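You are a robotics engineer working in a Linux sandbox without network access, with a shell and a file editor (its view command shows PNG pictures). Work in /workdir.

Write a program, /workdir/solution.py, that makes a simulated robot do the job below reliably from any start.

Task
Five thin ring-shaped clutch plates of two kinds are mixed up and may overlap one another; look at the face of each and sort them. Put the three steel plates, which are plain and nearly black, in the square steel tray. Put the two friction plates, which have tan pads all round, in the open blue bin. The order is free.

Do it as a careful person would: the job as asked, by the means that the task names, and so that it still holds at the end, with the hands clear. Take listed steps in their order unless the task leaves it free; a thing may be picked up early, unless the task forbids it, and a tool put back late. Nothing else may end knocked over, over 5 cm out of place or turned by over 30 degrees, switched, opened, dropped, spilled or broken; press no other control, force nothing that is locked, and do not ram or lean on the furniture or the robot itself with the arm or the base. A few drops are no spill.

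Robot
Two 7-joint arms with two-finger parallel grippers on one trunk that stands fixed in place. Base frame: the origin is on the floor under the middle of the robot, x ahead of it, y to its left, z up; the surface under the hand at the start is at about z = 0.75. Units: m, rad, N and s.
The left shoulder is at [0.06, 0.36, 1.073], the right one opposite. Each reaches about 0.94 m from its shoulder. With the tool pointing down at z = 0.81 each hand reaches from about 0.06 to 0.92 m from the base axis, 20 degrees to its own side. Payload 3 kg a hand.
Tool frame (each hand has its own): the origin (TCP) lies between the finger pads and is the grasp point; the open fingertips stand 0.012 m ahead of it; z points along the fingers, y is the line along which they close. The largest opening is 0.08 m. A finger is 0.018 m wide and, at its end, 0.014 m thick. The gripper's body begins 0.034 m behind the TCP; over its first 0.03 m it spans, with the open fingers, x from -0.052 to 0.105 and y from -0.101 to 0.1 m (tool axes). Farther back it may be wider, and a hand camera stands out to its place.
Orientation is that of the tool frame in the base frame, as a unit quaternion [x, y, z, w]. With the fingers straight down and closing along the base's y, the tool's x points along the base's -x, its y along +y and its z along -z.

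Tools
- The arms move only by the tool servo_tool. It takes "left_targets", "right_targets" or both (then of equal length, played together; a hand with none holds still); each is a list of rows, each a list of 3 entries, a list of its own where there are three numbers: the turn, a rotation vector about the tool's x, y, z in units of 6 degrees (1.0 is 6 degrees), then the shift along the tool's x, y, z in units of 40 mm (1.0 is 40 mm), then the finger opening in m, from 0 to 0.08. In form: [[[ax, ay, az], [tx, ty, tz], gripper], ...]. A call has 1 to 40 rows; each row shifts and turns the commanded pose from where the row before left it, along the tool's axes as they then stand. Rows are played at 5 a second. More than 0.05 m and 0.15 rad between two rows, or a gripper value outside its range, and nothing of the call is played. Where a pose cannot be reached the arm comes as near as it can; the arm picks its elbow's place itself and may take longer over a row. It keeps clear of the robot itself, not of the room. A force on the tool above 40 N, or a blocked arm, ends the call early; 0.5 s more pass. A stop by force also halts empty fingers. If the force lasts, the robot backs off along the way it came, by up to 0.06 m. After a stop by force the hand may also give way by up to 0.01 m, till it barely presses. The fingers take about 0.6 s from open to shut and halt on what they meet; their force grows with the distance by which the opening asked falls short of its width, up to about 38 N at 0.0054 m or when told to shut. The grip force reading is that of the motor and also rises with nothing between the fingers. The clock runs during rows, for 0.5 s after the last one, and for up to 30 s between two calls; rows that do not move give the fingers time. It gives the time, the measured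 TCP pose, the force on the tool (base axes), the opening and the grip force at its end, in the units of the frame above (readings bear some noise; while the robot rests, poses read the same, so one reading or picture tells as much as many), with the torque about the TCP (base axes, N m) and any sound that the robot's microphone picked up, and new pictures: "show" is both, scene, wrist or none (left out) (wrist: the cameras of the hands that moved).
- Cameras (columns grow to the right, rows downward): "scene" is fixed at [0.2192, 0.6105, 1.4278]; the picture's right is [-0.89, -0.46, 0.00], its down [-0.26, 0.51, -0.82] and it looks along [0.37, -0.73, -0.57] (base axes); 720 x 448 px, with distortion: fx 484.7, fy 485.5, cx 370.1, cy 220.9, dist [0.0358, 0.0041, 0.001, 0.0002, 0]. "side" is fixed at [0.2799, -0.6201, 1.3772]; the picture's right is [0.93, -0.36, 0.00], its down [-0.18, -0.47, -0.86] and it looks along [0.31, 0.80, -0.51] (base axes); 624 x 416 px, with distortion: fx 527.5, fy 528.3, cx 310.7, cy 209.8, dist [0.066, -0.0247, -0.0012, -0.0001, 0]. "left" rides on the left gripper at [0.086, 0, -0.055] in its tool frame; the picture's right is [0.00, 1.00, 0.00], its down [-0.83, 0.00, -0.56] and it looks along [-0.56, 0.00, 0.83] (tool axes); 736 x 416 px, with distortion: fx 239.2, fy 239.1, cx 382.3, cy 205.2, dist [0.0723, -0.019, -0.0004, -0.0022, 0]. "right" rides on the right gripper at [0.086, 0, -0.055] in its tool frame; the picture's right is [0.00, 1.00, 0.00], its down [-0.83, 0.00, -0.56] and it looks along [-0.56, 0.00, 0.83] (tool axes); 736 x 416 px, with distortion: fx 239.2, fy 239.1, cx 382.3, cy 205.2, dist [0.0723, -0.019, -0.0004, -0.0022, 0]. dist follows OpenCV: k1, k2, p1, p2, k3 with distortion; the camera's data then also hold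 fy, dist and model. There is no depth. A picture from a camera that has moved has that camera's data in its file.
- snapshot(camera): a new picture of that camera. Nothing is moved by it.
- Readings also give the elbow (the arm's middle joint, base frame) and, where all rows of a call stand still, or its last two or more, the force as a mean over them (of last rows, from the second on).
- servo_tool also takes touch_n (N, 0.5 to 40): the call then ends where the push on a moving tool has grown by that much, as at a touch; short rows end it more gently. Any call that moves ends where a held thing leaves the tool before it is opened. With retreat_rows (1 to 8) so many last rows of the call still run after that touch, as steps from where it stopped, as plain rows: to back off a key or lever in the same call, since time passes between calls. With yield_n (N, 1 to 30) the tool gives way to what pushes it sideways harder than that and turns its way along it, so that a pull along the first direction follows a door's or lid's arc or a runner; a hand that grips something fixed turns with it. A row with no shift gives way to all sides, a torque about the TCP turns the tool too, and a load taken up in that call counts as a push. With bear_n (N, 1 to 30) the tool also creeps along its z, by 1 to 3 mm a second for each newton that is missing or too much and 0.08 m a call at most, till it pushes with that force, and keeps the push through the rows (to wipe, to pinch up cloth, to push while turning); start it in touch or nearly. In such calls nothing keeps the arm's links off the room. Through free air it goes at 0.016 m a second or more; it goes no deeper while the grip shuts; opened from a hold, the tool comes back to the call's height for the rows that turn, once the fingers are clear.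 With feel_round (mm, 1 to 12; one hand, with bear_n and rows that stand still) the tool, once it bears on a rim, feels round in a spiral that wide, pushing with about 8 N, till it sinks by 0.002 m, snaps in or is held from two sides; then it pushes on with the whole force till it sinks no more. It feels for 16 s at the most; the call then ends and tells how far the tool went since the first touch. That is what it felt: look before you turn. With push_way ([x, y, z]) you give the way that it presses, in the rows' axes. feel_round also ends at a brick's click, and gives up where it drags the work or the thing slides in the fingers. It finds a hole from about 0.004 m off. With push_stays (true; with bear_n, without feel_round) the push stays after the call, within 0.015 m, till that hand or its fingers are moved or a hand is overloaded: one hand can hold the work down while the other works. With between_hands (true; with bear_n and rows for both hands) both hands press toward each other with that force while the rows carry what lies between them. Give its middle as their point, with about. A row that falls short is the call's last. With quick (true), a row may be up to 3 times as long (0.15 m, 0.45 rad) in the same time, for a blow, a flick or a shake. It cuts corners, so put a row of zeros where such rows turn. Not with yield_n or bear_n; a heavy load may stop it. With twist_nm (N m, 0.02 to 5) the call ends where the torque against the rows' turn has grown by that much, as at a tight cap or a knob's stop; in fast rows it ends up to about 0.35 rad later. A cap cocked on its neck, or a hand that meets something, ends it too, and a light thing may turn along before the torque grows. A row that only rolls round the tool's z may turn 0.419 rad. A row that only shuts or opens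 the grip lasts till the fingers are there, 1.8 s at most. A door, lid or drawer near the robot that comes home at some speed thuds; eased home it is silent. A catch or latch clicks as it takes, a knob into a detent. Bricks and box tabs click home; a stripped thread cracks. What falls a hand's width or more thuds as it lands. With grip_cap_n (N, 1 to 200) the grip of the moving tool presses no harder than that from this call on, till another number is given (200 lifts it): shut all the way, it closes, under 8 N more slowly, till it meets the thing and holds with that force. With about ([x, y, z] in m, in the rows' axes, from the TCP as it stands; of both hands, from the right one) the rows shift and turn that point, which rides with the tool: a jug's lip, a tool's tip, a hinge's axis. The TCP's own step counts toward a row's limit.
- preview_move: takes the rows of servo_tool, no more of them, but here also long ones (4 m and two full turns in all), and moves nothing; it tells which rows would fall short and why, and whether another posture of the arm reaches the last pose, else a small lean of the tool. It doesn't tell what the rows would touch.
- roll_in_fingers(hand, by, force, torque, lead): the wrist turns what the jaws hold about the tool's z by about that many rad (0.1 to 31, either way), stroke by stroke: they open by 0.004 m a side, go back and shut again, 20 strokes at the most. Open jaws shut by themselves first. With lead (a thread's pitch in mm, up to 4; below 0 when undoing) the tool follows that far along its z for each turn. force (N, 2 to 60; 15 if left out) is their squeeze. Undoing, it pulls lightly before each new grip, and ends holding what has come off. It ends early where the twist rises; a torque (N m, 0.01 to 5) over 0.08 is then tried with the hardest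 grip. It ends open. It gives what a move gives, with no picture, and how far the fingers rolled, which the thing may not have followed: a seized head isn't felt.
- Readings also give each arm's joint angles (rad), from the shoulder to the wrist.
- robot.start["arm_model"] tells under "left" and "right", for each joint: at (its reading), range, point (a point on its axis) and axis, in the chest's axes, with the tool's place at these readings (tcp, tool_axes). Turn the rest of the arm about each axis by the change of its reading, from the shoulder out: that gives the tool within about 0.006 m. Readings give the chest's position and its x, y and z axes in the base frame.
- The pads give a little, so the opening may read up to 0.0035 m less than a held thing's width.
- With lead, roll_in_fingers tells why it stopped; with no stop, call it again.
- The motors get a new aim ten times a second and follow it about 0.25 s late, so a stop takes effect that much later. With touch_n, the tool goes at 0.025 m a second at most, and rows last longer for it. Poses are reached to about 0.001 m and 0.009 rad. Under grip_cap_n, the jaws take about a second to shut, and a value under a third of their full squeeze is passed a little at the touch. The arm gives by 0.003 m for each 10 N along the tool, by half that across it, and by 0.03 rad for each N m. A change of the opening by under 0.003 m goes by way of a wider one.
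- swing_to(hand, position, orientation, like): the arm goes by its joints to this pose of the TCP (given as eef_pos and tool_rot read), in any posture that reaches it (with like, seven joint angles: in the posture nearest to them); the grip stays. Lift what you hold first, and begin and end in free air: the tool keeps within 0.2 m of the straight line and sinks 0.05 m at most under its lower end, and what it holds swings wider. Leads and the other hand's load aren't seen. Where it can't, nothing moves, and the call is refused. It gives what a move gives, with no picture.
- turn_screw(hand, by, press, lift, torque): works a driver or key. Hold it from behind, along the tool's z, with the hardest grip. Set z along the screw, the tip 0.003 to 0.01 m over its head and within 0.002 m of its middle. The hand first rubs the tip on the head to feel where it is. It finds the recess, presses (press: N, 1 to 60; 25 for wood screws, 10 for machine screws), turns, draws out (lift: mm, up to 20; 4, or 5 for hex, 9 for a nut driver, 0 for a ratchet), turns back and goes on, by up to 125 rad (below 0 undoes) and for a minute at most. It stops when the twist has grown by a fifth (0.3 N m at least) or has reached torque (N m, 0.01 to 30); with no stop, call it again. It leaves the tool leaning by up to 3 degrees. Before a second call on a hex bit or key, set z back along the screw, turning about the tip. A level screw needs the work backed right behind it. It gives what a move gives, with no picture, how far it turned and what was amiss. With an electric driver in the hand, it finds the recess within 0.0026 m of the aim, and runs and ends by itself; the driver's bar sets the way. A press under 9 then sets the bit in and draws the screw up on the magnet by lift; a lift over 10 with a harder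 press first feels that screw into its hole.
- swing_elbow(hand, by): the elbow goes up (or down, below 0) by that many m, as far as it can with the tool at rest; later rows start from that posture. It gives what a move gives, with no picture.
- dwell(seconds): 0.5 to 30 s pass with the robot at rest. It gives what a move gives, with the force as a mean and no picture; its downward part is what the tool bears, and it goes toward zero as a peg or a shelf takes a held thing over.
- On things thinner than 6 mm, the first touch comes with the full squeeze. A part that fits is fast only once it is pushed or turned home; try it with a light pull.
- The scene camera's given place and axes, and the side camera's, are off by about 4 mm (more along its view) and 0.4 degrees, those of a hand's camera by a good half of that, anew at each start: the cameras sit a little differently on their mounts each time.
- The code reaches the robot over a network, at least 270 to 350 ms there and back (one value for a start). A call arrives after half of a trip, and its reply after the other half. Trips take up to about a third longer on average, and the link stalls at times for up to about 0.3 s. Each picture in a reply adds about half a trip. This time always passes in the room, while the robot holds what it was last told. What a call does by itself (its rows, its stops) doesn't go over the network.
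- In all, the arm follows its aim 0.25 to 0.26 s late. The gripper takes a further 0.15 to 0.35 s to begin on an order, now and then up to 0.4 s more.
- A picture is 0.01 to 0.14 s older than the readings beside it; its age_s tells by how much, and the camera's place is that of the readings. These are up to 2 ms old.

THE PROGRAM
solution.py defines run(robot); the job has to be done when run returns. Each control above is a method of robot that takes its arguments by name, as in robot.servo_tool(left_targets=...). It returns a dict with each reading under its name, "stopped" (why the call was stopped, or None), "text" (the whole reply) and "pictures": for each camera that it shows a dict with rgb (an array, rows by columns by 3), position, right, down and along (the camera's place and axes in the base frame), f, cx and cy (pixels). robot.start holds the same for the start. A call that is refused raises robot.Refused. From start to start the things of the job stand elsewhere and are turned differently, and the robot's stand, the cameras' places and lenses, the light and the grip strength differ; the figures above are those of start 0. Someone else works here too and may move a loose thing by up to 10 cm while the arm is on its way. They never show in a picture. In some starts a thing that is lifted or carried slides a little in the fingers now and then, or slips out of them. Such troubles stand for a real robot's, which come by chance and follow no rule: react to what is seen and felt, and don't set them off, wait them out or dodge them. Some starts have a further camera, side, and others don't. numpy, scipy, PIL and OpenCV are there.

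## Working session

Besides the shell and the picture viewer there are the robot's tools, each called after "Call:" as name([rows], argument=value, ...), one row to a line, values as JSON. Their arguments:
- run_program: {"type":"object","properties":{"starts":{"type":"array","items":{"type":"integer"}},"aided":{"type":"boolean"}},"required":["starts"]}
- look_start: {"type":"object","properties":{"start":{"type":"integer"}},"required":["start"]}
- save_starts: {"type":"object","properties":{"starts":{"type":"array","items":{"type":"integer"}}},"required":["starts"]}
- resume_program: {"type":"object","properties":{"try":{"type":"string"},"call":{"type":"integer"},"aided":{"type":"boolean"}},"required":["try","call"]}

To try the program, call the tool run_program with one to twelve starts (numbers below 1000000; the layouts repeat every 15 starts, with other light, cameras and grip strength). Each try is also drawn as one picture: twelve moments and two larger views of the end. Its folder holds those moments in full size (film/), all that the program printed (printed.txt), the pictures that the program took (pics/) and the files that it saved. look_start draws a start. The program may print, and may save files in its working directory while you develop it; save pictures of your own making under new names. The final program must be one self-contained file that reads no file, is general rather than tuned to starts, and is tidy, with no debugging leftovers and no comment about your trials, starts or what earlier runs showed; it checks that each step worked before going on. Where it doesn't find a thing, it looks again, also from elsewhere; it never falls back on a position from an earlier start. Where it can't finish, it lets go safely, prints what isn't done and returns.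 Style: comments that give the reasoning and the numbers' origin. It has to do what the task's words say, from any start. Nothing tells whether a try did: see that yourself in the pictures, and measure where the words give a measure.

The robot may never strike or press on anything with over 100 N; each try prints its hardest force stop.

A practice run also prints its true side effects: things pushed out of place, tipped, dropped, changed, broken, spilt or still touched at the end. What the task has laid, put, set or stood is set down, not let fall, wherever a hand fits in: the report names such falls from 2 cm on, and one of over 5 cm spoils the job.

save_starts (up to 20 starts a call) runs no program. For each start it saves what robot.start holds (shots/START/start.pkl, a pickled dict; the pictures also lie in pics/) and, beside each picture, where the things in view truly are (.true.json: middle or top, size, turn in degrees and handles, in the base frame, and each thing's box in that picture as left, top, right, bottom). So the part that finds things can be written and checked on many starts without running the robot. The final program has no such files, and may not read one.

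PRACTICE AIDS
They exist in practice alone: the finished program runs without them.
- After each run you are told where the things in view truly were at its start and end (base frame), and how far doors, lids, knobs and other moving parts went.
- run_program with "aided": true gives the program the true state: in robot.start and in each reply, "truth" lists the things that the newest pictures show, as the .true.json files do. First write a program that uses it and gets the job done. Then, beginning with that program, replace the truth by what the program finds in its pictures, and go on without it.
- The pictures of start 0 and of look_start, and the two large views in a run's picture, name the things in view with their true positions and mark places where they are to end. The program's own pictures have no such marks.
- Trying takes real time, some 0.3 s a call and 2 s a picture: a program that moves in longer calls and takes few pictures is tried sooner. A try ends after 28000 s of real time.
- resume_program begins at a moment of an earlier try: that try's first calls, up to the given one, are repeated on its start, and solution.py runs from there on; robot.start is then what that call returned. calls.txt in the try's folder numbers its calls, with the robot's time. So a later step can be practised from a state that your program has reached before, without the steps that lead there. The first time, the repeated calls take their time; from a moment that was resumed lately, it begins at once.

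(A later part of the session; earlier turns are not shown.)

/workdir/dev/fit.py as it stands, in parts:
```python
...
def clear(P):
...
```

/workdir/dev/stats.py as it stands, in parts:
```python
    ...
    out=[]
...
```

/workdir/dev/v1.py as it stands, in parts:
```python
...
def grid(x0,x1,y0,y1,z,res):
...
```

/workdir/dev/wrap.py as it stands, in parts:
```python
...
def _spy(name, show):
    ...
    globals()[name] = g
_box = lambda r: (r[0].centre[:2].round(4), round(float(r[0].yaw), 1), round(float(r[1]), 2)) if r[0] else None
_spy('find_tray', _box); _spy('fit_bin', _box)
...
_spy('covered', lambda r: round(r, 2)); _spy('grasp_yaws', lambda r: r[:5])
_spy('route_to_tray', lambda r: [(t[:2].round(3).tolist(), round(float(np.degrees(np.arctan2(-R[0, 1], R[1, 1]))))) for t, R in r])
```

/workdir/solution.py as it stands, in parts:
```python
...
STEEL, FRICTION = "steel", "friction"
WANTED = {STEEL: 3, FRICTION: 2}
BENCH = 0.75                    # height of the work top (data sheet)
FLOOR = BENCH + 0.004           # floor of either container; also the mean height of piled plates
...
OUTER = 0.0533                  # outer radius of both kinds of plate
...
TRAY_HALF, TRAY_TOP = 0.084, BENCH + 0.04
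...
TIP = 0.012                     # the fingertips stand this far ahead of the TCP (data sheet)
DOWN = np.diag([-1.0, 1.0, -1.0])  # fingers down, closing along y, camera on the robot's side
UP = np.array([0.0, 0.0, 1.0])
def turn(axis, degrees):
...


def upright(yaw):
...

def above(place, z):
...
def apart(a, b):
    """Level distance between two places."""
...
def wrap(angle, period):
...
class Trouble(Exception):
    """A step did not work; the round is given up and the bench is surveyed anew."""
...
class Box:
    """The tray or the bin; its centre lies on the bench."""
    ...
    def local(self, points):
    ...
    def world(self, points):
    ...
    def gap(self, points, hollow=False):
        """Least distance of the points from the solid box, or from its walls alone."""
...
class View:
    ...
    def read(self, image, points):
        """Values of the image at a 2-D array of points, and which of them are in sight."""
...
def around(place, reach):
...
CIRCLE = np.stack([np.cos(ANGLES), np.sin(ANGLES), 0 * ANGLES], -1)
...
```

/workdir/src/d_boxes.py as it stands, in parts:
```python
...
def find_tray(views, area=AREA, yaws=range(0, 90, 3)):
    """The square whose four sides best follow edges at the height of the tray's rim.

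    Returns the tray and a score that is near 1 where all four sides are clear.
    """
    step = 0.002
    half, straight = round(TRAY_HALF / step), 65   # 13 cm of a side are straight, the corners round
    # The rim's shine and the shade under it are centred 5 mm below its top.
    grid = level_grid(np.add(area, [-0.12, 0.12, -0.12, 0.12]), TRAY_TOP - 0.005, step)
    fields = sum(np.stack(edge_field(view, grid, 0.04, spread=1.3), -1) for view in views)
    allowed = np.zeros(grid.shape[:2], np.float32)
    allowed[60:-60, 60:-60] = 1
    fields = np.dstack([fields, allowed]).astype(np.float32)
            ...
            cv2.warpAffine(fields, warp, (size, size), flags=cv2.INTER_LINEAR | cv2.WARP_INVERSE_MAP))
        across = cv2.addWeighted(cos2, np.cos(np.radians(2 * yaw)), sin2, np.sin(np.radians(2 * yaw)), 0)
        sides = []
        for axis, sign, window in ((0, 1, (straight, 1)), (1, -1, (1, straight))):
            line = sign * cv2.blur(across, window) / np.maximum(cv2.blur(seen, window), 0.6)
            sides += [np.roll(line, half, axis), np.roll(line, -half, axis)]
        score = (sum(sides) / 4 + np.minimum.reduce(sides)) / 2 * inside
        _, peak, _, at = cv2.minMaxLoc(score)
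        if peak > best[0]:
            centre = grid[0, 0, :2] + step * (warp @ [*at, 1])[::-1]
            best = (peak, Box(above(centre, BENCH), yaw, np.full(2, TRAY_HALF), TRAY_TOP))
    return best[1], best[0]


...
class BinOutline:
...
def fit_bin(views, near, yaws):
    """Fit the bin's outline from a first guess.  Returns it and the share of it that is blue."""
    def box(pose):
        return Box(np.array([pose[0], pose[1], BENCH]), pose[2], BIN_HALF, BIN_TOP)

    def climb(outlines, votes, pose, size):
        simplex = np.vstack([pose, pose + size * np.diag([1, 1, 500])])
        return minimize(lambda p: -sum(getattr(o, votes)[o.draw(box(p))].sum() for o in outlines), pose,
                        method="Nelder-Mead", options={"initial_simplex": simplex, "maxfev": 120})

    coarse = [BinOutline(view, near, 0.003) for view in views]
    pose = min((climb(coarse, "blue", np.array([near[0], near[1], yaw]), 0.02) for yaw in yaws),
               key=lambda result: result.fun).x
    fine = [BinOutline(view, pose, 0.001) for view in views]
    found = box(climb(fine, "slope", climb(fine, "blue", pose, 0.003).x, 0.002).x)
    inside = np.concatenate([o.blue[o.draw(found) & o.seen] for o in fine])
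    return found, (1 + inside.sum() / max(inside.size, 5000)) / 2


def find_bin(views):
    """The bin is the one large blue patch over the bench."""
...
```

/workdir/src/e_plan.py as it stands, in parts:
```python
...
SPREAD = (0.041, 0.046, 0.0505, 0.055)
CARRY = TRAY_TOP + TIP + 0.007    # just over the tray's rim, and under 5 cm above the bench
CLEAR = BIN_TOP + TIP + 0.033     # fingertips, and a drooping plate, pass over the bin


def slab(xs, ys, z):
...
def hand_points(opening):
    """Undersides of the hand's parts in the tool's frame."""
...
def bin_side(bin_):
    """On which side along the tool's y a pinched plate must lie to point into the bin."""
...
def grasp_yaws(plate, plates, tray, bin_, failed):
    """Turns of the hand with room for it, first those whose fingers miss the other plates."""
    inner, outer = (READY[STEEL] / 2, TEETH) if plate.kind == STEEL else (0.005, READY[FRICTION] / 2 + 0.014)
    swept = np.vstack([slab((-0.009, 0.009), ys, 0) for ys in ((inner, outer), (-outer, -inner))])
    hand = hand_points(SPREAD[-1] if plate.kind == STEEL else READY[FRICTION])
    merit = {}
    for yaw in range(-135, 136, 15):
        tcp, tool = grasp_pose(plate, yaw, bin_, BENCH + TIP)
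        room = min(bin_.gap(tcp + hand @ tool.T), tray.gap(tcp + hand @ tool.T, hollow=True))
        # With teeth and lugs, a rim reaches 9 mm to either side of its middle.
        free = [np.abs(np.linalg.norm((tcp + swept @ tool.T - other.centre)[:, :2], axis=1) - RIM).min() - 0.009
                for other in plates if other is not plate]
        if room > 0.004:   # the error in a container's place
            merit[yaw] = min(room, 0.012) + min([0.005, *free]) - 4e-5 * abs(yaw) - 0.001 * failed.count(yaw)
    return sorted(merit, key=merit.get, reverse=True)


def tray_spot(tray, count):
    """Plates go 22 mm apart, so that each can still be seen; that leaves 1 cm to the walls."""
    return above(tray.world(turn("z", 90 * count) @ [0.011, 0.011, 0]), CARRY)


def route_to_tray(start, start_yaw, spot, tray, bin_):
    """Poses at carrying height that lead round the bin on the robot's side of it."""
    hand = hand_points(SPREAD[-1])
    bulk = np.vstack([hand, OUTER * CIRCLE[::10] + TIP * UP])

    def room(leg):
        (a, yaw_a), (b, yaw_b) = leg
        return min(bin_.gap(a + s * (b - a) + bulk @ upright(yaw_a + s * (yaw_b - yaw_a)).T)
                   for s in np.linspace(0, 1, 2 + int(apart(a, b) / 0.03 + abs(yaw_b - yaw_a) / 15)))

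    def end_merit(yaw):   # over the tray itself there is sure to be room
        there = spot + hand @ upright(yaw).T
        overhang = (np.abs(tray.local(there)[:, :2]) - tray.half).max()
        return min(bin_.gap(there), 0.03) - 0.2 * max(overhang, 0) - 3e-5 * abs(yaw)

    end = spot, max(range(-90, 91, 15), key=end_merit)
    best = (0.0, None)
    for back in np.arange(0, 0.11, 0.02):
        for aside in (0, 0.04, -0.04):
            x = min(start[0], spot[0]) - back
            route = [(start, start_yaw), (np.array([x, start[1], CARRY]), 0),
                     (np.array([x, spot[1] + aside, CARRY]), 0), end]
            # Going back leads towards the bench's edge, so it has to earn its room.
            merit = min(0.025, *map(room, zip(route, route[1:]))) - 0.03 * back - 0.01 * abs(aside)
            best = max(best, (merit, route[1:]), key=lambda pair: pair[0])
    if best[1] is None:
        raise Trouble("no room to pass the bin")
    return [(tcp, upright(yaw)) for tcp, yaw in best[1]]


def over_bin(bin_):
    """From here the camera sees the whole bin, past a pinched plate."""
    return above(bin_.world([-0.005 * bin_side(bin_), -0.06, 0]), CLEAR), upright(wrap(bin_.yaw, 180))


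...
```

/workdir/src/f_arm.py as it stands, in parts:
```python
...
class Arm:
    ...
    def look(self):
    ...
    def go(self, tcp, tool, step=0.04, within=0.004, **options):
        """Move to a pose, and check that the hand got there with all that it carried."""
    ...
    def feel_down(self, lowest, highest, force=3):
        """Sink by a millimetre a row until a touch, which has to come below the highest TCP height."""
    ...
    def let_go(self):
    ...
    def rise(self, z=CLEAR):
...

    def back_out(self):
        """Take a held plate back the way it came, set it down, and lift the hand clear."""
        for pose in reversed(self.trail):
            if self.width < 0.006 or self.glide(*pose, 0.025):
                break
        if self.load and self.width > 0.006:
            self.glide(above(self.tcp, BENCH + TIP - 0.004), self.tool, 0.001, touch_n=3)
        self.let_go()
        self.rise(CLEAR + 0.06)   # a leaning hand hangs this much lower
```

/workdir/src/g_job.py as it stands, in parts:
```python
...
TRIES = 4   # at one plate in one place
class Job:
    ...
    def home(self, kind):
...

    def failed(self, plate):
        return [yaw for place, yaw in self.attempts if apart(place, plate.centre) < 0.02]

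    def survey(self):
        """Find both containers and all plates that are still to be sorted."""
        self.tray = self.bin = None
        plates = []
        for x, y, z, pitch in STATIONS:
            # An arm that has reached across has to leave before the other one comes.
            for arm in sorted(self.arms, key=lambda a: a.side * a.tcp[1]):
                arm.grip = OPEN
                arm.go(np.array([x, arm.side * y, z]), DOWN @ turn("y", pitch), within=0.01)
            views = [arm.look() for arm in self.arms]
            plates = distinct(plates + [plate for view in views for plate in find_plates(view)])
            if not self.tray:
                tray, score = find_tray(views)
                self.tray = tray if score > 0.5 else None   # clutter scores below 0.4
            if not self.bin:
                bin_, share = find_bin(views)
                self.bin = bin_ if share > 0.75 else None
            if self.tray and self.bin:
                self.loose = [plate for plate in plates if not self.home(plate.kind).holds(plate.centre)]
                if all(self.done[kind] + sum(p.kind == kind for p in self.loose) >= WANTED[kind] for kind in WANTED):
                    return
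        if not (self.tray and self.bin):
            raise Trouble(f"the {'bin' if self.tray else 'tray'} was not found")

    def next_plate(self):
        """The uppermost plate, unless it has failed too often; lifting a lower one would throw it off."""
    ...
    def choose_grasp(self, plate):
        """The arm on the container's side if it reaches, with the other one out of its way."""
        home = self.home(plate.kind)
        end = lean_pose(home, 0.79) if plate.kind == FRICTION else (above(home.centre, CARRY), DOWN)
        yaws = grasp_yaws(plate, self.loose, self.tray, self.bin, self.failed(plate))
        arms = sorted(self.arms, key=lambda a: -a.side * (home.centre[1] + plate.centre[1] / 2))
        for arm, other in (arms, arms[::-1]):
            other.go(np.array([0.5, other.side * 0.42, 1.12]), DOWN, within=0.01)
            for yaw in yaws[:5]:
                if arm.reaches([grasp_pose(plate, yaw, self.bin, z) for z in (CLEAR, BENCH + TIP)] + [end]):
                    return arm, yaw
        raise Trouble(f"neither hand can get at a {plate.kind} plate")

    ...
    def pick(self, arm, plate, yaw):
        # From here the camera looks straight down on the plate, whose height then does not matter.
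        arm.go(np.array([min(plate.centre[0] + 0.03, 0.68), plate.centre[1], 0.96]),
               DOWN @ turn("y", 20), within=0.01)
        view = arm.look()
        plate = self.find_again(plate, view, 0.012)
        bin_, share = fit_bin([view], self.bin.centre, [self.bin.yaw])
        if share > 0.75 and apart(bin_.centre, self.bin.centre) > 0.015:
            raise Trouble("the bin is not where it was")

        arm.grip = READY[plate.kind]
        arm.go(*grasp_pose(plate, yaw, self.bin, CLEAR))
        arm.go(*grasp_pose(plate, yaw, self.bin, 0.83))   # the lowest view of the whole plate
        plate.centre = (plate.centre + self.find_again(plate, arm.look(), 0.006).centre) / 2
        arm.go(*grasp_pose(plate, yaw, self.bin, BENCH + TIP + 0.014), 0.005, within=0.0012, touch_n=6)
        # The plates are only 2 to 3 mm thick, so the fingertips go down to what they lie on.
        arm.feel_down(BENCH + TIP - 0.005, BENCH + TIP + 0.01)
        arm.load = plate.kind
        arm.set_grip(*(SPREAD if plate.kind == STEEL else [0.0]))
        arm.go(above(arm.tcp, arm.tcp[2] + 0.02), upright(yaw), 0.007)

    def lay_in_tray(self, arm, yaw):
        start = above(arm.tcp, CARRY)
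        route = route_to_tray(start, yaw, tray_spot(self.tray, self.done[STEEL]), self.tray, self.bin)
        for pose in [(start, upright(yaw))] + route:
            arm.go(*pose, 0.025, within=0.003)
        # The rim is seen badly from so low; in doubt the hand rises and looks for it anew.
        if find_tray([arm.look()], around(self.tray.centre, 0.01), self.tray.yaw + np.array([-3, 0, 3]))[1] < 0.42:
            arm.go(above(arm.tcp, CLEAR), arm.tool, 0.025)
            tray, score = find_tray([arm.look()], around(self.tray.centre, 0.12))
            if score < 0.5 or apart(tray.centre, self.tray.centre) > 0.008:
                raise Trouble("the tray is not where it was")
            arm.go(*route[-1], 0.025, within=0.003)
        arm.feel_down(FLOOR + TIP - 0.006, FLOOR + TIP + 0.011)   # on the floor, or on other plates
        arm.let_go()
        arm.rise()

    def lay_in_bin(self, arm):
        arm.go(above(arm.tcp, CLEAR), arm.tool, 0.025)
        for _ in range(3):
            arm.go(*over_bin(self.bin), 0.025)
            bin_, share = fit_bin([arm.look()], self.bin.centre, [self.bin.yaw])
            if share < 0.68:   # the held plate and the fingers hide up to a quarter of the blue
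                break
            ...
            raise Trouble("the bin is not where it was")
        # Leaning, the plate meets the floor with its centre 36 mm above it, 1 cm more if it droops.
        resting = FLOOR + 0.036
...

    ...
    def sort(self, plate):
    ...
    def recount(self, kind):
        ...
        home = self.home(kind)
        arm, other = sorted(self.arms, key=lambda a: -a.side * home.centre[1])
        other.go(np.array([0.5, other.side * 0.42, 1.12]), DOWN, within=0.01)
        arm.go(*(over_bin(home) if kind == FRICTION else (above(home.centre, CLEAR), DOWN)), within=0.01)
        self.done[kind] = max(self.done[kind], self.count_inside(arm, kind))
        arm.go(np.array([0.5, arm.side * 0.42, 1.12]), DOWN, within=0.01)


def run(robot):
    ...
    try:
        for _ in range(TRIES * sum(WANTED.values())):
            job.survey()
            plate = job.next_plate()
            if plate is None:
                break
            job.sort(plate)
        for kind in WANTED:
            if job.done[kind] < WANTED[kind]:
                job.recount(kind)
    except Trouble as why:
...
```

View /tmp/a.png

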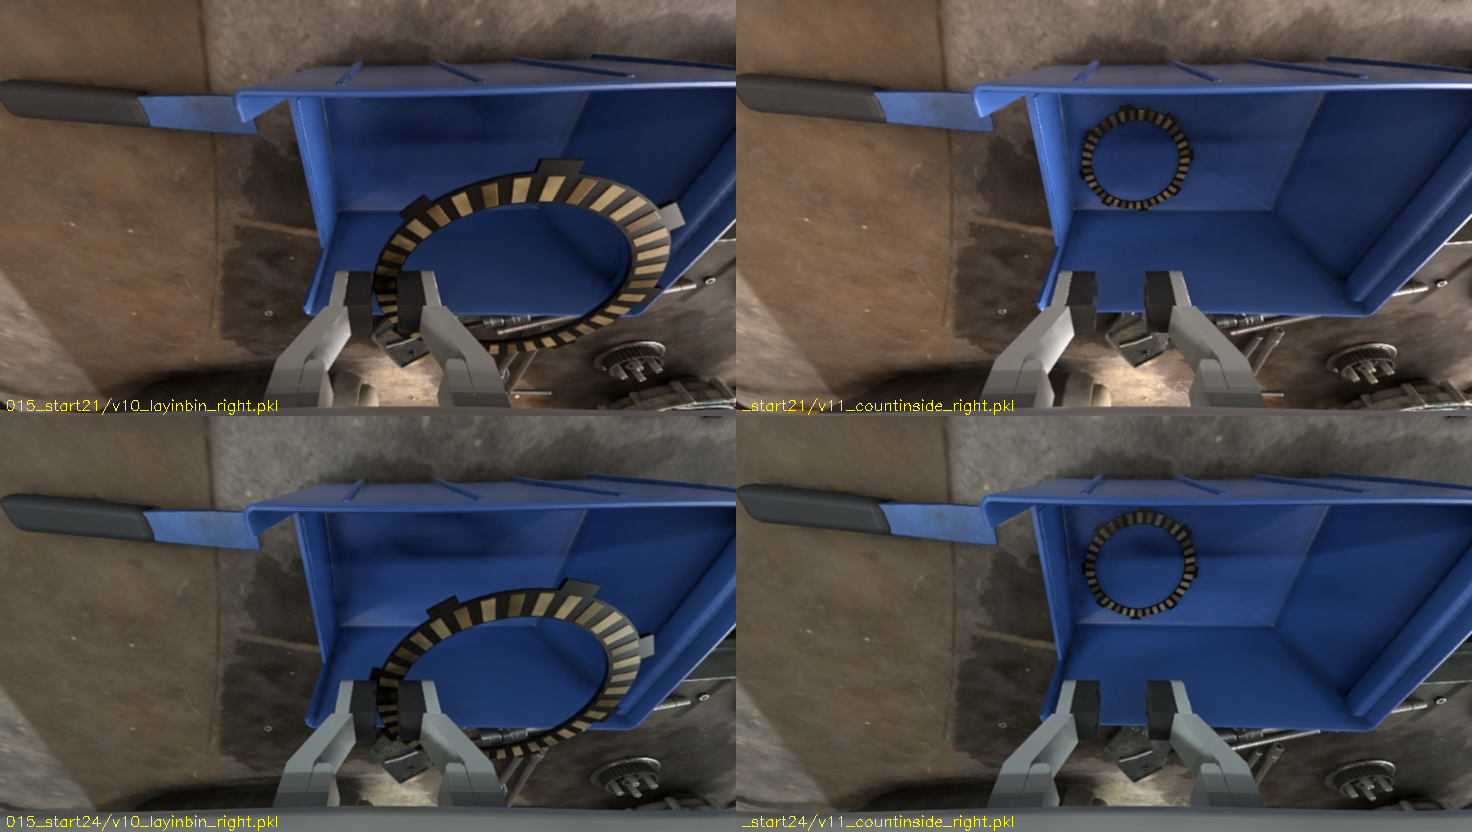

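```bash
cd /workdir && python3 - <<'E'
s=open('src/e_plan.py').read()
i=s.index("def tray_spot"); j=s.index("def over_bin")
s=s[:i]+'''def tray_goal(tray, bin_, count):
    """The TCP and the hand's yaw for the next steel plate, at carrying height."""
    # Plates go 22 mm apart, so that each can still be seen; that leaves 1 cm to the walls.
    spot = above(tray.world(turn("z", 90 * count) @ [0.011, 0.011, 0]), CARRY)

    def merit(yaw):   # only over the tray itself is there sure to be no clutter
        hand = spot + hand_points(SPREAD[-1]) @ upright(yaw).T
        overhang = (np.abs(tray.local(hand)[:, :2]) - tray.half).max()
        return min(bin_.gap(hand), 0.03) - 0.2 * max(overhang, 0) - 3e-5 * abs(yaw)

    return spot, max(range(-90, 91, 15), key=merit)


def route_round(bin_, start, goal):
    """Pairs of TCP and yaw from start to goal that pass the bin on the robot's side of it."""
    bulk = np.vstack([hand_points(SPREAD[-1]), OUTER * CIRCLE[::10] + TIP * UP])

    def room(leg):
        (a, yaw_a), (b, yaw_b) = leg
        return min(bin_.gap(a + s * (b - a) + bulk @ upright(yaw_a + s * (yaw_b - yaw_a)).T)
                   for s in np.linspace(0, 1, 2 + int(apart(a, b) / 0.03 + abs(yaw_b - yaw_a) / 15)))

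    (x0, y0, z), (x1, y1, _) = start[0], goal[0]
    routes = []
    for back in np.arange(0, 0.11, 0.02):
        for aside in (0, 0.04, -0.04):
            route = [start, *((np.array([min(x0, x1) - back, y, z]), 0) for y in (y0, y1 + aside)), goal]
            least = min(0.025, *map(room, zip(route, route[1:])))
            if least > SLACK:   # going back leads towards the bench's edge, so it has to gain room
                routes.append((least - 0.03 * back - 0.01 * abs(aside), route))
    if not routes:
        raise Trouble("there is no room to pass the bin")
    return max(routes, key=lambda pair: pair[0])[1]


'''+s[j:]
s=s.replace("        if room > 0.004:   # the error in a container's place\n","        if room > SLACK:\n")
s=s.replace("pass over the bin\n","pass over the bin\nSLACK = 0.004                     # error in a container's place: half a degree, seen from 0.45 m\n")
open('src/e_plan.py','w').write(s)

s=open('src/g_job.py').read()
i=s.index("    def lay_in_tray"); j=s.index("    def lay_in_bin")
s=s[:i]+'''    def lay_in_tray(self, arm, yaw):
        goal = tray_goal(self.tray, self.bin, self.done[STEEL])
        for tcp, yaw in route_round(self.bin, (above(arm.tcp, CARRY), yaw), goal):
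            arm.go(tcp, upright(yaw), 0.025, within=0.003)
        # The rim is seen badly from so low; in doubt the hand rises and looks for the tray anew.
        if not find_tray([arm.look()], around(self.tray.centre, 0.01), self.tray.yaw + np.array([-3, 0, 3])):
            arm.go(above(arm.tcp, CLEAR), arm.tool, 0.025)
            tray = find_tray([arm.look()], around(self.tray.centre, 0.12))
            if not tray:
                raise Trouble("the tray is not where it was")
            self.tray = tray
            tcp, yaw = tray_goal(tray, self.bin, self.done[STEEL])
            arm.go(above(tcp, CLEAR), upright(yaw), 0.025)
            arm.go(tcp, upright(yaw), 0.005, within=0.003, touch_n=6)
        arm.feel_down(FLOOR + TIP - 0.006, FLOOR + TIP + 0.011)   # on the floor, or on other plates
        arm.let_go()
        arm.rise()

'''+s[j:]
s=s.replace('''            if not self.tray:
                tray, score = find_tray(views)
                self.tray = tray if score > 0.5 else None   # clutter scores below 0.4
            if not self.bin:
                bin_, share = find_bin(views)
                self.bin = bin_ if share > 0.75 else None
''','''            self.tray, self.bin = self.tray or find_tray(views), self.bin or find_bin(views)
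''')
s=s.replace('''        bin_, share = fit_bin([view], self.bin.centre, [self.bin.yaw])
        if share > 0.75 and apart(bin_.centre, self.bin.centre) > 0.015:''','''        bin_ = fit_bin([view], self.bin.centre, [self.bin.yaw])
        if bin_ and apart(bin_.centre, self.bin.centre) > 0.015:''')
i=s.index("        for _ in range(3):\n            arm.go(*over_bin"); j=s.index("        # Leaning, the plate")
s=s[:i]+'''        for _ in range(3):   # follow a bin that was moved, until two looks agree
            arm.go(*over_bin(self.bin), 0.025)
            before, self.bin = self.bin, fit_bin([arm.look()], self.bin.centre, [self.bin.yaw])
            if not self.bin or bin_side(self.bin) != bin_side(before):
                raise Trouble("the bin is not where it was")
            if apart(before.centre, self.bin.centre) < 2 * SLACK:
                break
        else:
            raise Trouble("the bin's place cannot be made out")
'''+s[j:]
s=s.replace('''        arms = sorted(self.arms, key=lambda a: -a.side * (home.centre[1] + plate.centre[1] / 2))
        for arm, other in (arms, arms[::-1]):
            other.go(np.array([0.5, other.side * 0.42, 1.12]), DOWN, within=0.01)
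''','''        arms = self.nearer_first(home)
        for arm, other in (arms, arms[::-1]):
            other.park()
''')
s=s.replace('''        arm, other = sorted(self.arms, key=lambda a: -a.side * home.centre[1])
        other.go(np.array([0.5, other.side * 0.42, 1.12]), DOWN, within=0.01)
''','''        arm, other = self.nearer_first(home)
        other.park()
''')
s=s.replace("        arm.go(np.array([0.5, arm.side * 0.42, 1.12]), DOWN, within=0.01)\n","        arm.park()\n")
s=s.replace('''    def failed(self, plate):''','''    def nearer_first(self, box):
        return sorted(self.arms, key=lambda arm: -arm.side * box.centre[1])

    def failed(self, plate):''')
s=s.replace('''        for _ in range(TRIES * sum(WANTED.values())):
            job.survey()
            plate = job.next_plate()
            if plate is None:
                break
            job.sort(plate)
''','''        job.survey()
        for _ in range(TRIES * sum(WANTED.values())):
            plate = job.next_plate()
            if plate is None:
                break
            job.sort(plate)
            job.survey()
''')
open('src/g_job.py','w').write(s)

s=open('src/f_arm.py').read()
s=s.replace('''    def back_out(self):''','''    def park(self):
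        """High up and wide of the work, which the other forearm comes down on from above."""
        self.go(np.array([0.5, self.side * 0.42, 1.12]), DOWN, within=0.01)

    def back_out(self):''')
open('src/f_arm.py','w').write(s)

s=open('src/d_boxes.py').read()
s=s.replace('''    """The square whose four sides best follow edges at the height of the tray's rim.

    Returns the tray and a score that is near 1 where all four sides are clear.
    """''','''    """The square whose four sides best follow edges at the height of the tray's rim, or None."""''')
s=s.replace("    best = (0.0, None)\n    for yaw in yaws:","    best, tray = 0.43, None   # three perfect sides score 0.375, so all four have to show\n    for yaw in yaws:")
s=s.replace('''        if peak > best[0]:
            centre = grid[0, 0, :2] + step * (warp @ [*at, 1])[::-1]
            best = (peak, Box(above(centre, BENCH), yaw, np.full(2, TRAY_HALF), TRAY_TOP))
    return best[1], best[0]''','''        if peak > best:
            centre = grid[0, 0, :2] + step * (warp @ [*at, 1])[::-1]
            best, tray = peak, Box(above(centre, BENCH), yaw, np.full(2, TRAY_HALF), TRAY_TOP)
    return tray''')
s=s.replace('''"""Fit the bin's outline from a first guess.  Returns it and the share of it that is blue."""''','''"""The bin, fitted by its outline from a first guess, or None."""''')
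s=s.replace('''    return found, (1 + inside.sum() / max(inside.size, 5000)) / 2''','''    share = (1 + inside.sum() / max(inside.size, 5000)) / 2   # of at least 50 square centimetres
    return found if share > 0.7 else None   # a pinched plate hides up to a quarter of the blue''')
open('src/d_boxes.py','w').write(s)

s=open('dev/wrap.py').read()
s=s.replace("_box = lambda r: (r[0].centre[:2].round(4), round(float(r[0].yaw), 1), round(float(r[1]), 2)) if r[0] else None",
"_score = [0]\n_box = lambda r: (r.centre[:2].round(4) if r else None, round(float(r.yaw), 1) if r else None, round(float(_score[0]), 2))")
s=s[:s.index("_spy('route_to_tray'")]+"_spy('route_round', lambda r: [(t[:2].round(3).tolist(), y) for t, y in r])\n"
open('dev/wrap.py','w').write(s)
E
cat > dev/build.sh <<'E'
#!/bin/bash
cd /workdir; cat src/[a-g]_*.py > solution.py
if [ -n "$1" ]; then
  sed -i 's/^    return tray$/    _score[0] = best; return tray/; s/^    return found if share/    _score[0] = share; return found if share/' solution.py
  cat dev/wrap.py >> solution.py
  [ "$1" != dev ] && cat dev/$1.py >> solution.py
fi
python3 -c "import ast;ast.parse(open('/workdir/solution.py').read())" && wc -l solution.py
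E
cat > dev/f1.py <<'E'

# ---- fault injection: believed places are wrong, as if things had been moved after the survey
_survey, _k = Job.survey, [0]
_choose = Job.choose_grasp
_rng = np.random.default_rng(int(_t.time()))
def _shift(lo=0.03, hi=0.1):
    a = _rng.uniform(0, 6.28); return _rng.uniform(lo, hi) * np.array([np.cos(a), np.sin(a), 0])
_seen = {}
_tray, _bin, _pick = Job.lay_in_tray, Job.lay_in_bin, Job.pick
def once(key, n):
    _seen[key] = _seen.get(key, 0) + 1; return _seen[key] in n
def pick(self, arm, plate, yaw):
    if once('p', (2,)): d = _shift(); plate.centre = plate.centre + d; print('plate off', d.round(3))
    return _pick(self, arm, plate, yaw)
def lay_in_tray(self, arm, yaw):
    if once('t', (1, 3)):
        while True:
            d = _shift()
            if self.bin.gap((self.tray.centre + d)[None]) > 0.12 and apart(self.tray.centre + d, self.bin.centre + [0.151, 0.534, 0]) > 0.24 and self.tray.centre[0] + d[0] < 0.8: break
        self.tray.centre = self.tray.centre + d; print('tray off', d.round(3))
    return _tray(self, arm, yaw)
def lay_in_bin(self, arm):
    if once('b', (1, 2)): d = _shift(); self.bin.centre = self.bin.centre + d; self.bin.yaw += _rng.uniform(-15, 15); print('bin off', d.round(3))
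    return _bin(self, arm)
Job.pick, Job.lay_in_tray, Job.lay_in_bin = pick, lay_in_tray, lay_in_bin
E
dev/build.sh f1
```

```text
897 solution.py
```

Call:
run_program(starts=[0,3,5,9], aided=true)

```text
start 0: the program ran to its end; ended at 321 s after 155 calls; force stops 1, the hardest at 40 N; side effects: none; picture: runs/016_start0/film.png
truly, at the start (base frame, m): steel clutch plate middle [0.499, -0.06, 0.754], turned -90.0 degrees; steel soaking tray middle [0.662, 0.175, 0.77], turned -7.0 degrees; worn friction plate middle [0.499, -0.01, 0.754], turned -90.0 degrees; parts bin middle [0.665, -0.081, 0.812], turned 0.0 degrees; steel clutch plate middle [0.499, 0.04, 0.754], turned -90.0 degrees; worn friction plate middle [0.499, 0.09, 0.753], turned -90.0 degrees; steel clutch plate middle [0.499, 0.14, 0.751], turned -90.0 degrees; wire brush middle [0.515, -0.37, 0.77], turned 88.0 degrees; blue plastic scraper middle [0.624, -0.344, 0.761], turned 85.0 degrees; low round stool middle [0.816, 0.453, 0.833], turned -90.0 degrees
truly, at the end (base frame, m): steel clutch plate middle [0.656, 0.186, 0.755], turned -45.0 degrees; steel soaking tray middle [0.664, 0.173, 0.77], turned -7.0 degrees; worn friction plate middle [0.661, -0.106, 0.755], turned -79.0 degrees; parts bin middle [0.665, -0.081, 0.812], turned 0.0 degrees; steel clutch plate middle [0.649, 0.161, 0.757], turned -151.0 degrees; worn friction plate middle [0.664, -0.121, 0.758], turned -76.0 degrees; steel clutch plate middle [0.674, 0.153, 0.759], turned -136.0 degrees; wire brush middle [0.515, -0.37, 0.77], turned 88.0 degrees; blue plastic scraper middle [0.624, -0.344, 0.761], turned 85.0 degrees
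tray off [-0.094  0.03   0.   ]
plate off [-0.004  0.048  0.   ]
Starting over: the friction plate is not where it was
bin off [-0.059  0.033  0.   ]
bin off [ 0.024 -0.043  0.   ]
tray off [-0.008  0.04   0.   ]
The steel plates are in the tray.
The friction plates are in the bin.

start 3: the program ran to its end; ended at 485 s after 228 calls; force stops 1, the hardest at 40 N; side effects: none; picture: runs/016_start3/film.png
truly, at the start (base frame, m): steel clutch plate middle [0.549, -0.06, 0.754], turned -90.0 degrees; steel soaking tray middle [0.618, 0.316, 0.77], turned 140.0 degrees; worn friction plate middle [0.549, -0.01, 0.754], turned -90.0 degrees; parts bin middle [0.715, -0.081, 0.812], turned 0.0 degrees; steel clutch plate middle [0.549, 0.04, 0.754], turned -90.0 degrees; worn friction plate middle [0.549, 0.09, 0.753], turned -90.0 degrees; steel clutch plate middle [0.549, 0.14, 0.751], turned -90.0 degrees; wire brush middle [0.565, -0.37, 0.77], turned 88.0 degrees
truly, at the end (base frame, m): steel clutch plate middle [0.621, 0.332, 0.755], turned -106.0 degrees; steel soaking tray middle [0.618, 0.316, 0.77], turned 140.0 degrees; worn friction plate middle [0.706, -0.106, 0.755], turned -55.0 degrees; parts bin middle [0.715, -0.081, 0.812], turned 0.0 degrees; steel clutch plate middle [0.598, 0.32, 0.757], turned -68.0 degrees; worn friction plate middle [0.703, -0.128, 0.758], turned -37.0 degrees; steel clutch plate middle [0.621, 0.301, 0.759], turned -105.0 degrees; wire brush middle [0.565, -0.37, 0.77], turned 88.0 degrees; blue plastic scraper middle [0.674, -0.344, 0.761], turned 85.0 degrees
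tray off [-0.094  0.03   0.   ]
Starting over: the tray is not where it was
plate off [-0.004  0.048  0.   ]
Starting over: the steel plate is not where it was
Starting over: the steel plate is not in the fingers
bin off [-0.059  0.033  0.   ]
Starting over: the bin is not where it was
bin off [ 0.024 -0.043  0.   ]
tray off [ 0.046 -0.068  0.   ]
The steel plates are in the tray.
The friction plates are in the bin.

start 5: the program ran to its end; ended at 400 s after 191 calls; force stops 0; side effects: worn friction plate was let fall 3 cm into its place; picture: runs/016_start5/film.png
truly, at the start (base frame, m): steel clutch plate middle [0.499, -0.06, 0.754], turned -90.0 degrees; steel soaking tray middle [0.574, 0.3, 0.77], turned 14.0 degrees; worn friction plate middle [0.499, -0.01, 0.754], turned -90.0 degrees; parts bin middle [0.665, -0.081, 0.812], turned 0.0 degrees; steel clutch plate middle [0.499, 0.04, 0.754], turned -90.0 degrees; worn friction plate middle [0.499, 0.09, 0.753], turned -90.0 degrees; steel clutch plate middle [0.499, 0.14, 0.751], turned -90.0 degrees
truly, at the end (base frame, m): steel clutch plate middle [0.632, 0.324, 0.755], turned -91.0 degrees; steel soaking tray middle [0.625, 0.308, 0.77], turned 13.0 degrees; worn friction plate middle [0.661, -0.11, 0.755], turned -75.0 degrees; parts bin middle [0.665, -0.081, 0.812], turned 0.0 degrees; steel clutch plate middle [0.616, 0.319, 0.757], turned -120.0 degrees; worn friction plate middle [0.665, -0.128, 0.758], turned -73.0 degrees; steel clutch plate middle [0.616, 0.298, 0.759], turned -120.0 degrees; wire brush middle [0.515, -0.37, 0.77], turned 88.0 degrees; blue plastic scraper middle [0.624, -0.344, 0.761], turned 85.0 degrees
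tray off [-0.094  0.03   0.   ]
Starting over: the left hand met something on its way down
plate off [-0.004  0.048  0.   ]
Starting over: the steel plate is not where it was
bin off [-0.059  0.033  0.   ]
tray off [ 0.024 -0.043  0.   ]
bin off [ 0.022 -0.086  0.   ]
The steel plates are in the tray.
The friction plates are in the bin.

start 9: the program ran to its end; ended at 395 s after 184 calls; force stops 0; side effects: none; picture: runs/016_start9/film.png
truly, at the start (base frame, m): steel clutch plate middle [0.499, -0.11, 0.754], turned -90.0 degrees; steel soaking tray middle [0.693, 0.181, 0.77], turned 96.0 degrees; worn friction plate middle [0.499, -0.06, 0.754], turned -90.0 degrees; parts bin middle [0.665, -0.131, 0.812], turned 0.0 degrees; steel clutch plate middle [0.499, -0.01, 0.754], turned -90.0 degrees; worn friction plate middle [0.499, 0.04, 0.753], turned -90.0 degrees; steel clutch plate middle [0.499, 0.09, 0.751], turned -90.0 degrees; wire brush middle [0.515, -0.42, 0.77], turned 88.0 degrees; blue plastic scraper middle [0.624, -0.394, 0.761], turned 85.0 degrees
truly, at the end (base frame, m): steel clutch plate middle [0.701, 0.195, 0.755], turned -45.0 degrees; steel soaking tray middle [0.693, 0.181, 0.77], turned 96.0 degrees; worn friction plate middle [0.669, -0.171, 0.755], turned -88.0 degrees; parts bin middle [0.665, -0.131, 0.812], turned 0.0 degrees; steel clutch plate middle [0.676, 0.194, 0.757], turned -134.0 degrees; worn friction plate middle [0.661, -0.161, 0.758], turned -77.0 degrees; steel clutch plate middle [0.681, 0.17, 0.759], turned -135.0 degrees; wire brush middle [0.515, -0.42, 0.77], turned 88.0 degrees; blue plastic scraper middle [0.624, -0.394, 0.761], turned 85.0 degrees; low round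 stool middle [0.815, 0.403, 0.833], turned -90.0 degrees
tray off [-0.075  0.019  0.   ]
Starting over: the tray is not where it was
plate off [-0.028  0.088  0.   ]
Starting over: the steel plate is not where it was
bin off [-0.026 -0.088  0.   ]
tray off [ 0.075 -0.041  0.   ]
bin off [ 0.045 -0.022  0.   ]
The steel plates are in the tray.
The friction plates are in the bin.
```

```bash
cd /workdir; for s in 0 3; do echo == $s; grep -n -B9 -A5 "passed its limit" runs/016_start$s/log.txt | cut -c1-170; done; echo == 5; sed -n 24,62p runs/016_start5/log.txt | cut -c1-150; python3 dev/stats.py runs/016_* | cut -c1-330
```

```text
== 0
78-96.1 pick r 9 [ 0.5286 -0.0109  0.9586] w 0.0799 f 0.1 F [-0.7, 0.6, -0.5] 
79-LOOK 12 pick
80-   find_plates f(0.499,-0.011)0.89 s(0.498,0.039)0.72
81-   fit_bin (array([ 0.6668, -0.0817]), 359.7, 0.98)
82-98.6 pick r 5 [ 0.4997 -0.0584  0.9218] w 0.026 f 0.1 F [0.5, 0.1, 0.4] 
83-100.4 pick r 5 [ 0.4989 -0.0608  0.8293] w 0.026 f 0.0 F [0.3, 0.3, 0.8] 
84-LOOK 13 pick
85-   find_plates f(0.500,-0.010)0.86 s(0.499,0.039)0.64
86-103.9 pick r 11 [ 0.4998 -0.059   0.7764] w 0.026 f 0.0 F [-0.4, 0.2, 0.4] 
87:107.8 feel_down r 20 [ 0.5006 -0.0587  0.7622] w 0.026 f 0.1 F [0.1, -0.8, 0.4] stopped in row 16 (right hand): the force on the tool passed its limit at 40 N (the rea
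88-109.2 set_grip r 1 [ 0.5006 -0.0587  0.7623] w 0.0102 f 37.7 F [0.3, -0.5, 0.1] 
89-111.0 pick r 5 [ 0.5009 -0.059   0.7823] w 0.0102 f 38.0 F [0.1, 0.0, -1.1] 
90-113.5 lay_in_bin r 8 [ 0.5012 -0.0589  0.9195] w 0.0102 f 38.0 F [0.2, 0.1, 0.5] 
91-115.7 lay_in_bin r 7 [ 0.6065 -0.1077  0.9203] w 0.0102 f 37.4 F [0.5, 1.1, 0.0] 
92-LOOK 14 layinbin
== 3
83-LOOK 11 pick
84-   find_plates s(0.547,-0.062)0.80 f(0.549,-0.010)0.87
85-   fit_bin (array([ 0.7173, -0.0805]), 0.1, 0.96)
86-102.4 pick l 5 [ 0.5483 -0.0603  0.9206] w 0.0367 f 0.1 F [0.3, 0.9, 0.6] 
87-104.3 pick l 5 [ 0.5478 -0.0628  0.8297] w 0.0367 f 0.1 F [-0.1, 0.1, 0.3] 
88-LOOK 12 pick
89-   find_plates s(0.548,-0.061)0.80 f(0.550,-0.010)0.77
90-107.8 pick l 11 [ 0.5484 -0.0616  0.7761] w 0.0367 f 0.1 F [0.1, -0.6, 0.3] 
91-111.8 feel_down l 20 [ 0.5487 -0.0614  0.7624] w 0.0367 f 0.0 F [-0.2, -0.5, 0.4] stopped in row 16 (left hand): the force on the tool changed by as much as was asked;
92:113.4 set_grip l 4 [ 0.5484 -0.0614  0.7627] w 0.0464 f 0.0 F [-0.1, 0.1, 0.0] stopped in row 3 (left hand): the force on the tool passed its limit at 40 N (the readin
93-115.4 pick l 5 [ 0.5493 -0.0613  0.7831] w 0.0555 f 0.0 F [-0.3, -0.1, 0.2] 
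94-120.3 back_out l 26 [ 0.5482 -0.0618  0.765 ] w 0.0553 f 0.0 F [0.4, 0.1, 0.6] stopped in row 20 (left hand): the force on the tool changed by as much as was asked; th
95-121.5 set_grip l 1 [ 0.5482 -0.0618  0.765 ] w 0.0404 f 0.2 F [0.2, 0.0, -0.4] 
96-124.5 rise l 11 [ 0.5481 -0.063   0.9813] w 0.0404 f 0.1 F [0.0, 1.0, -0.3] 
97-127.3 survey l 10 [0.5495 0.2043 1.1192] w 0.0803 f 0.0 F [-0.5, 0.2, 0.5] 
== 5
21.9 pick l 11 [ 0.4998 -0.0604  0.7754] w 0.036 f 0.0 F [-0.4, -0.6, 0.6] 
22.9 pick l 1 [ 0.5001 -0.0596  0.7767] w 0.036 f 0.1 F [0.2, 0.4, 0.6] 
27.2 feel_down l 20 [ 0.5006 -0.0587  0.7625] w 0.036 f 0.1 F [0.5, 0.3, -1.0] stopped in row 17 (left hand): the force on the tool changed by as much
29.0 set_grip l 4 [ 0.5009 -0.0582  0.7626] w 0.0522 f 0.0 F [0.6, -0.3, -0.2] 
30.8 pick l 5 [ 0.5011 -0.0593  0.7826] w 0.0522 f 0.0 F [-0.2, 0.4, 0.4] 
   route_round [([0.501, -0.059], 0), ([0.486, -0.059], 0), ([0.486, 0.343], 0), ([0.486, 0.343], -30)]
32.0 lay_in_tray l 2 [ 0.5011 -0.0587  0.8073] w 0.0522 f 0.0 F [0.6, 1.1, -0.5] 
33.0 lay_in_tray l 1 [ 0.4859 -0.0595  0.8091] w 0.0522 f 0.2 F [0.2, -0.4, -0.3] 
37.6 lay_in_tray l 19 [0.4852 0.3427 0.8078] w 0.0522 f 0.1 F [0.0, -1.0, 0.5] 
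39.8 lay_in_tray l 7 [0.4867 0.3438 0.8094] w 0.0522 f 0.0 F [0.5, 0.6, -0.7] 
LOOK 4 layintray
   find_tray (None, None, 0.43)
42.5 lay_in_tray l 7 [0.4862 0.3437 0.9205] w 0.0522 f 0.1 F [-0.4, 0.8, -0.6] 
LOOK 5 layintray
   find_tray (array([0.54  , 0.3181]), 9.0, 0.64)
44.9 lay_in_tray l 5 [0.549  0.3299 0.9209] w 0.0522 f 0.0 F [-0.1, -0.6, -0.8] 
50.3 lay_in_tray l 23 [0.5498 0.3313 0.8067] w 0.0522 f 0.1 F [0.5, -0.2, -0.5] 
52.7 feel_down l 47 [0.5497 0.3314 0.8023] w 0.0522 f 0.2 F [-0.7, -0.3, -0.3] stopped in row 8 (left hand): the force on the tool changed by as much 
54.0 feel_down l 43 [0.5497 0.3313 0.8023] w 0.0522 f 0.0 F [0.4, 0.1, 0.8] stopped in row 3 (left hand): the force on the tool changed by as much as 
55.0 back_out l 1 [0.5485 0.3307 0.8082] w 0.0522 f 0.0 F [0.2, -0.1, 0.4] 
57.2 back_out l 7 [0.5489 0.33   0.9198] w 0.0522 f 0.0 F [0.0, -0.2, -1.3] 
59.0 back_out l 5 [0.4872 0.343  0.92  ] w 0.0522 f 0.1 F [-0.4, 0.3, -1.7] 
61.2 back_out l 7 [0.4866 0.3441 0.8104] w 0.0522 f 0.1 F [-0.7, -0.3, -0.4] 
63.5 back_out l 7 [0.486  0.3423 0.8082] w 0.0522 f 0.0 F [0.1, 1.9, 0.0] 
68.1 back_out l 19 [ 0.4851 -0.0582  0.8079] w 0.0522 f 0.1 F [-0.3, 0.5, -0.4] 
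69.1 back_out l 1 [ 0.5003 -0.0599  0.8083] w 0.0522 f 0.1 F [-0.5, 0.6, -0.5] 
70.3 back_out l 2 [ 0.5012 -0.0593  0.7833] w 0.0522 f 0.1 F [1.4, 0.5, -0.5] 
75.8 back_out l 26 [ 0.5023 -0.0577  0.7629] w 0.0522 f 0.1 F [-0.2, 0.8, 0.1] stopped in row 23 (left hand): the force on the tool changed by as much
77.5 set_grip l 1 [ 0.5024 -0.0577  0.7628] w 0.0406 f 0.0 F [-1.7, 0.4, 0.2] 
80.5 rise l 11 [ 0.5008 -0.0587  0.9798] w 0.0397 f 0.0 F [-0.2, -0.4, 0.4] 
83.3 survey l 10 [0.5512 0.201  1.1201] w 0.0797 f 0.0 F [-0.7, 0.5, 0.9] 
85.8 survey r 8 [ 0.55   -0.2001  1.1195] w 0.0799 f 0.1 F [-0.1, 0.1, -0.3] 
LOOK 6 survey
LOOK 7 survey
   find_plates s(0.503,-0.055)0.81 f(0.501,-0.009)0.82 s(0.501,0.042)0.67 f(0.501,0.091)0.81 s(0.501,0.142)0.63
   find_plates s(0.500,-0.058)0.82 f(0.498,-0.010)0.82 s(0.498,0.039)0.72 f(0.498,0.090)0.81 s(0.498,0.137)0.88
   find_tray (array([0.6243, 0.31  ]), 12.0, 0.84)
   fit_bin (array([ 0.666 , -0.0808]), 0.0, 0.96)
   covered 0.97
_start0 ray/survey:0.77 bin/survey:0.94 bin/pick:0.94 ray/layintr:0.43 in/:0.74 bin/layinbi:0.80
      12.2 16.4 12.2~ 80.1 F-0.4 12.4 18.4 12.4 81.6 F0.4 12.4 20.2
_start3 ray/survey:0.84 bin/survey:0.90 bin/pick:0.85 ray/layintr:0.43 in/:0.71 bin/layinbi:0.52
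      12.6 STOP:64.8 back_out l 26 [ 0.5483 -0.0617  0.7627] w 0.0519 f 0.0 F [-1.2, -0.2, 0.3] stopped in row 22 (left hand): the force on the tool changed by as muc 12.4 STOP:113.4 set_grip l 4 [ 0.5484 -0.0614  0.7627] w 0.0464 f 0.0 F [-0.1, 0.1, 0.0] stopped in row 3 (left hand): the force on the tool passed its limit at ST
_start5 ray/survey:0.83 bin/survey:0.90 bin/pick:0.89 ray/layintr:0.43 in/:0.65 bin/layinbi:0.77
      12.5 52.3 52.3 STOP:75.8 back_out l 26 [ 0.5023 -0.0577  0.7629] w 0.0522 f 0.1 F [-0.2, 0.8, 0.1] stopped in row 23 (left hand): the force on the tool changed by as much 12.3 16.3 12.5 80.2 F-0.4 12.3 18.4 12.6 82.6 F0.2 12.3 20.2
_start9 ray/survey:0.79 bin/survey:0.89 bin/pick:0.91 ray/layintr:0.43 in/:0.69 bin/layinbi:0.75
      12.5 STOP:61.0 back_out l 25 [ 0.4999 -0.1094  0.7627] w 0.0523 f 0.1 F [-0.1, 0.6, 0.4] stopped in row 22 (left hand): the force on the tool changed by as much 12.5 16.6 12.6 77.4~ STOP:195.7 lay_in_bin r 2 [ 0.667  -0.1826  0.8247] w 0.0 f 29.1 F [-0.3, 0.3, 0.2] stopped in row 2 (right hand): the held thing left the too
```

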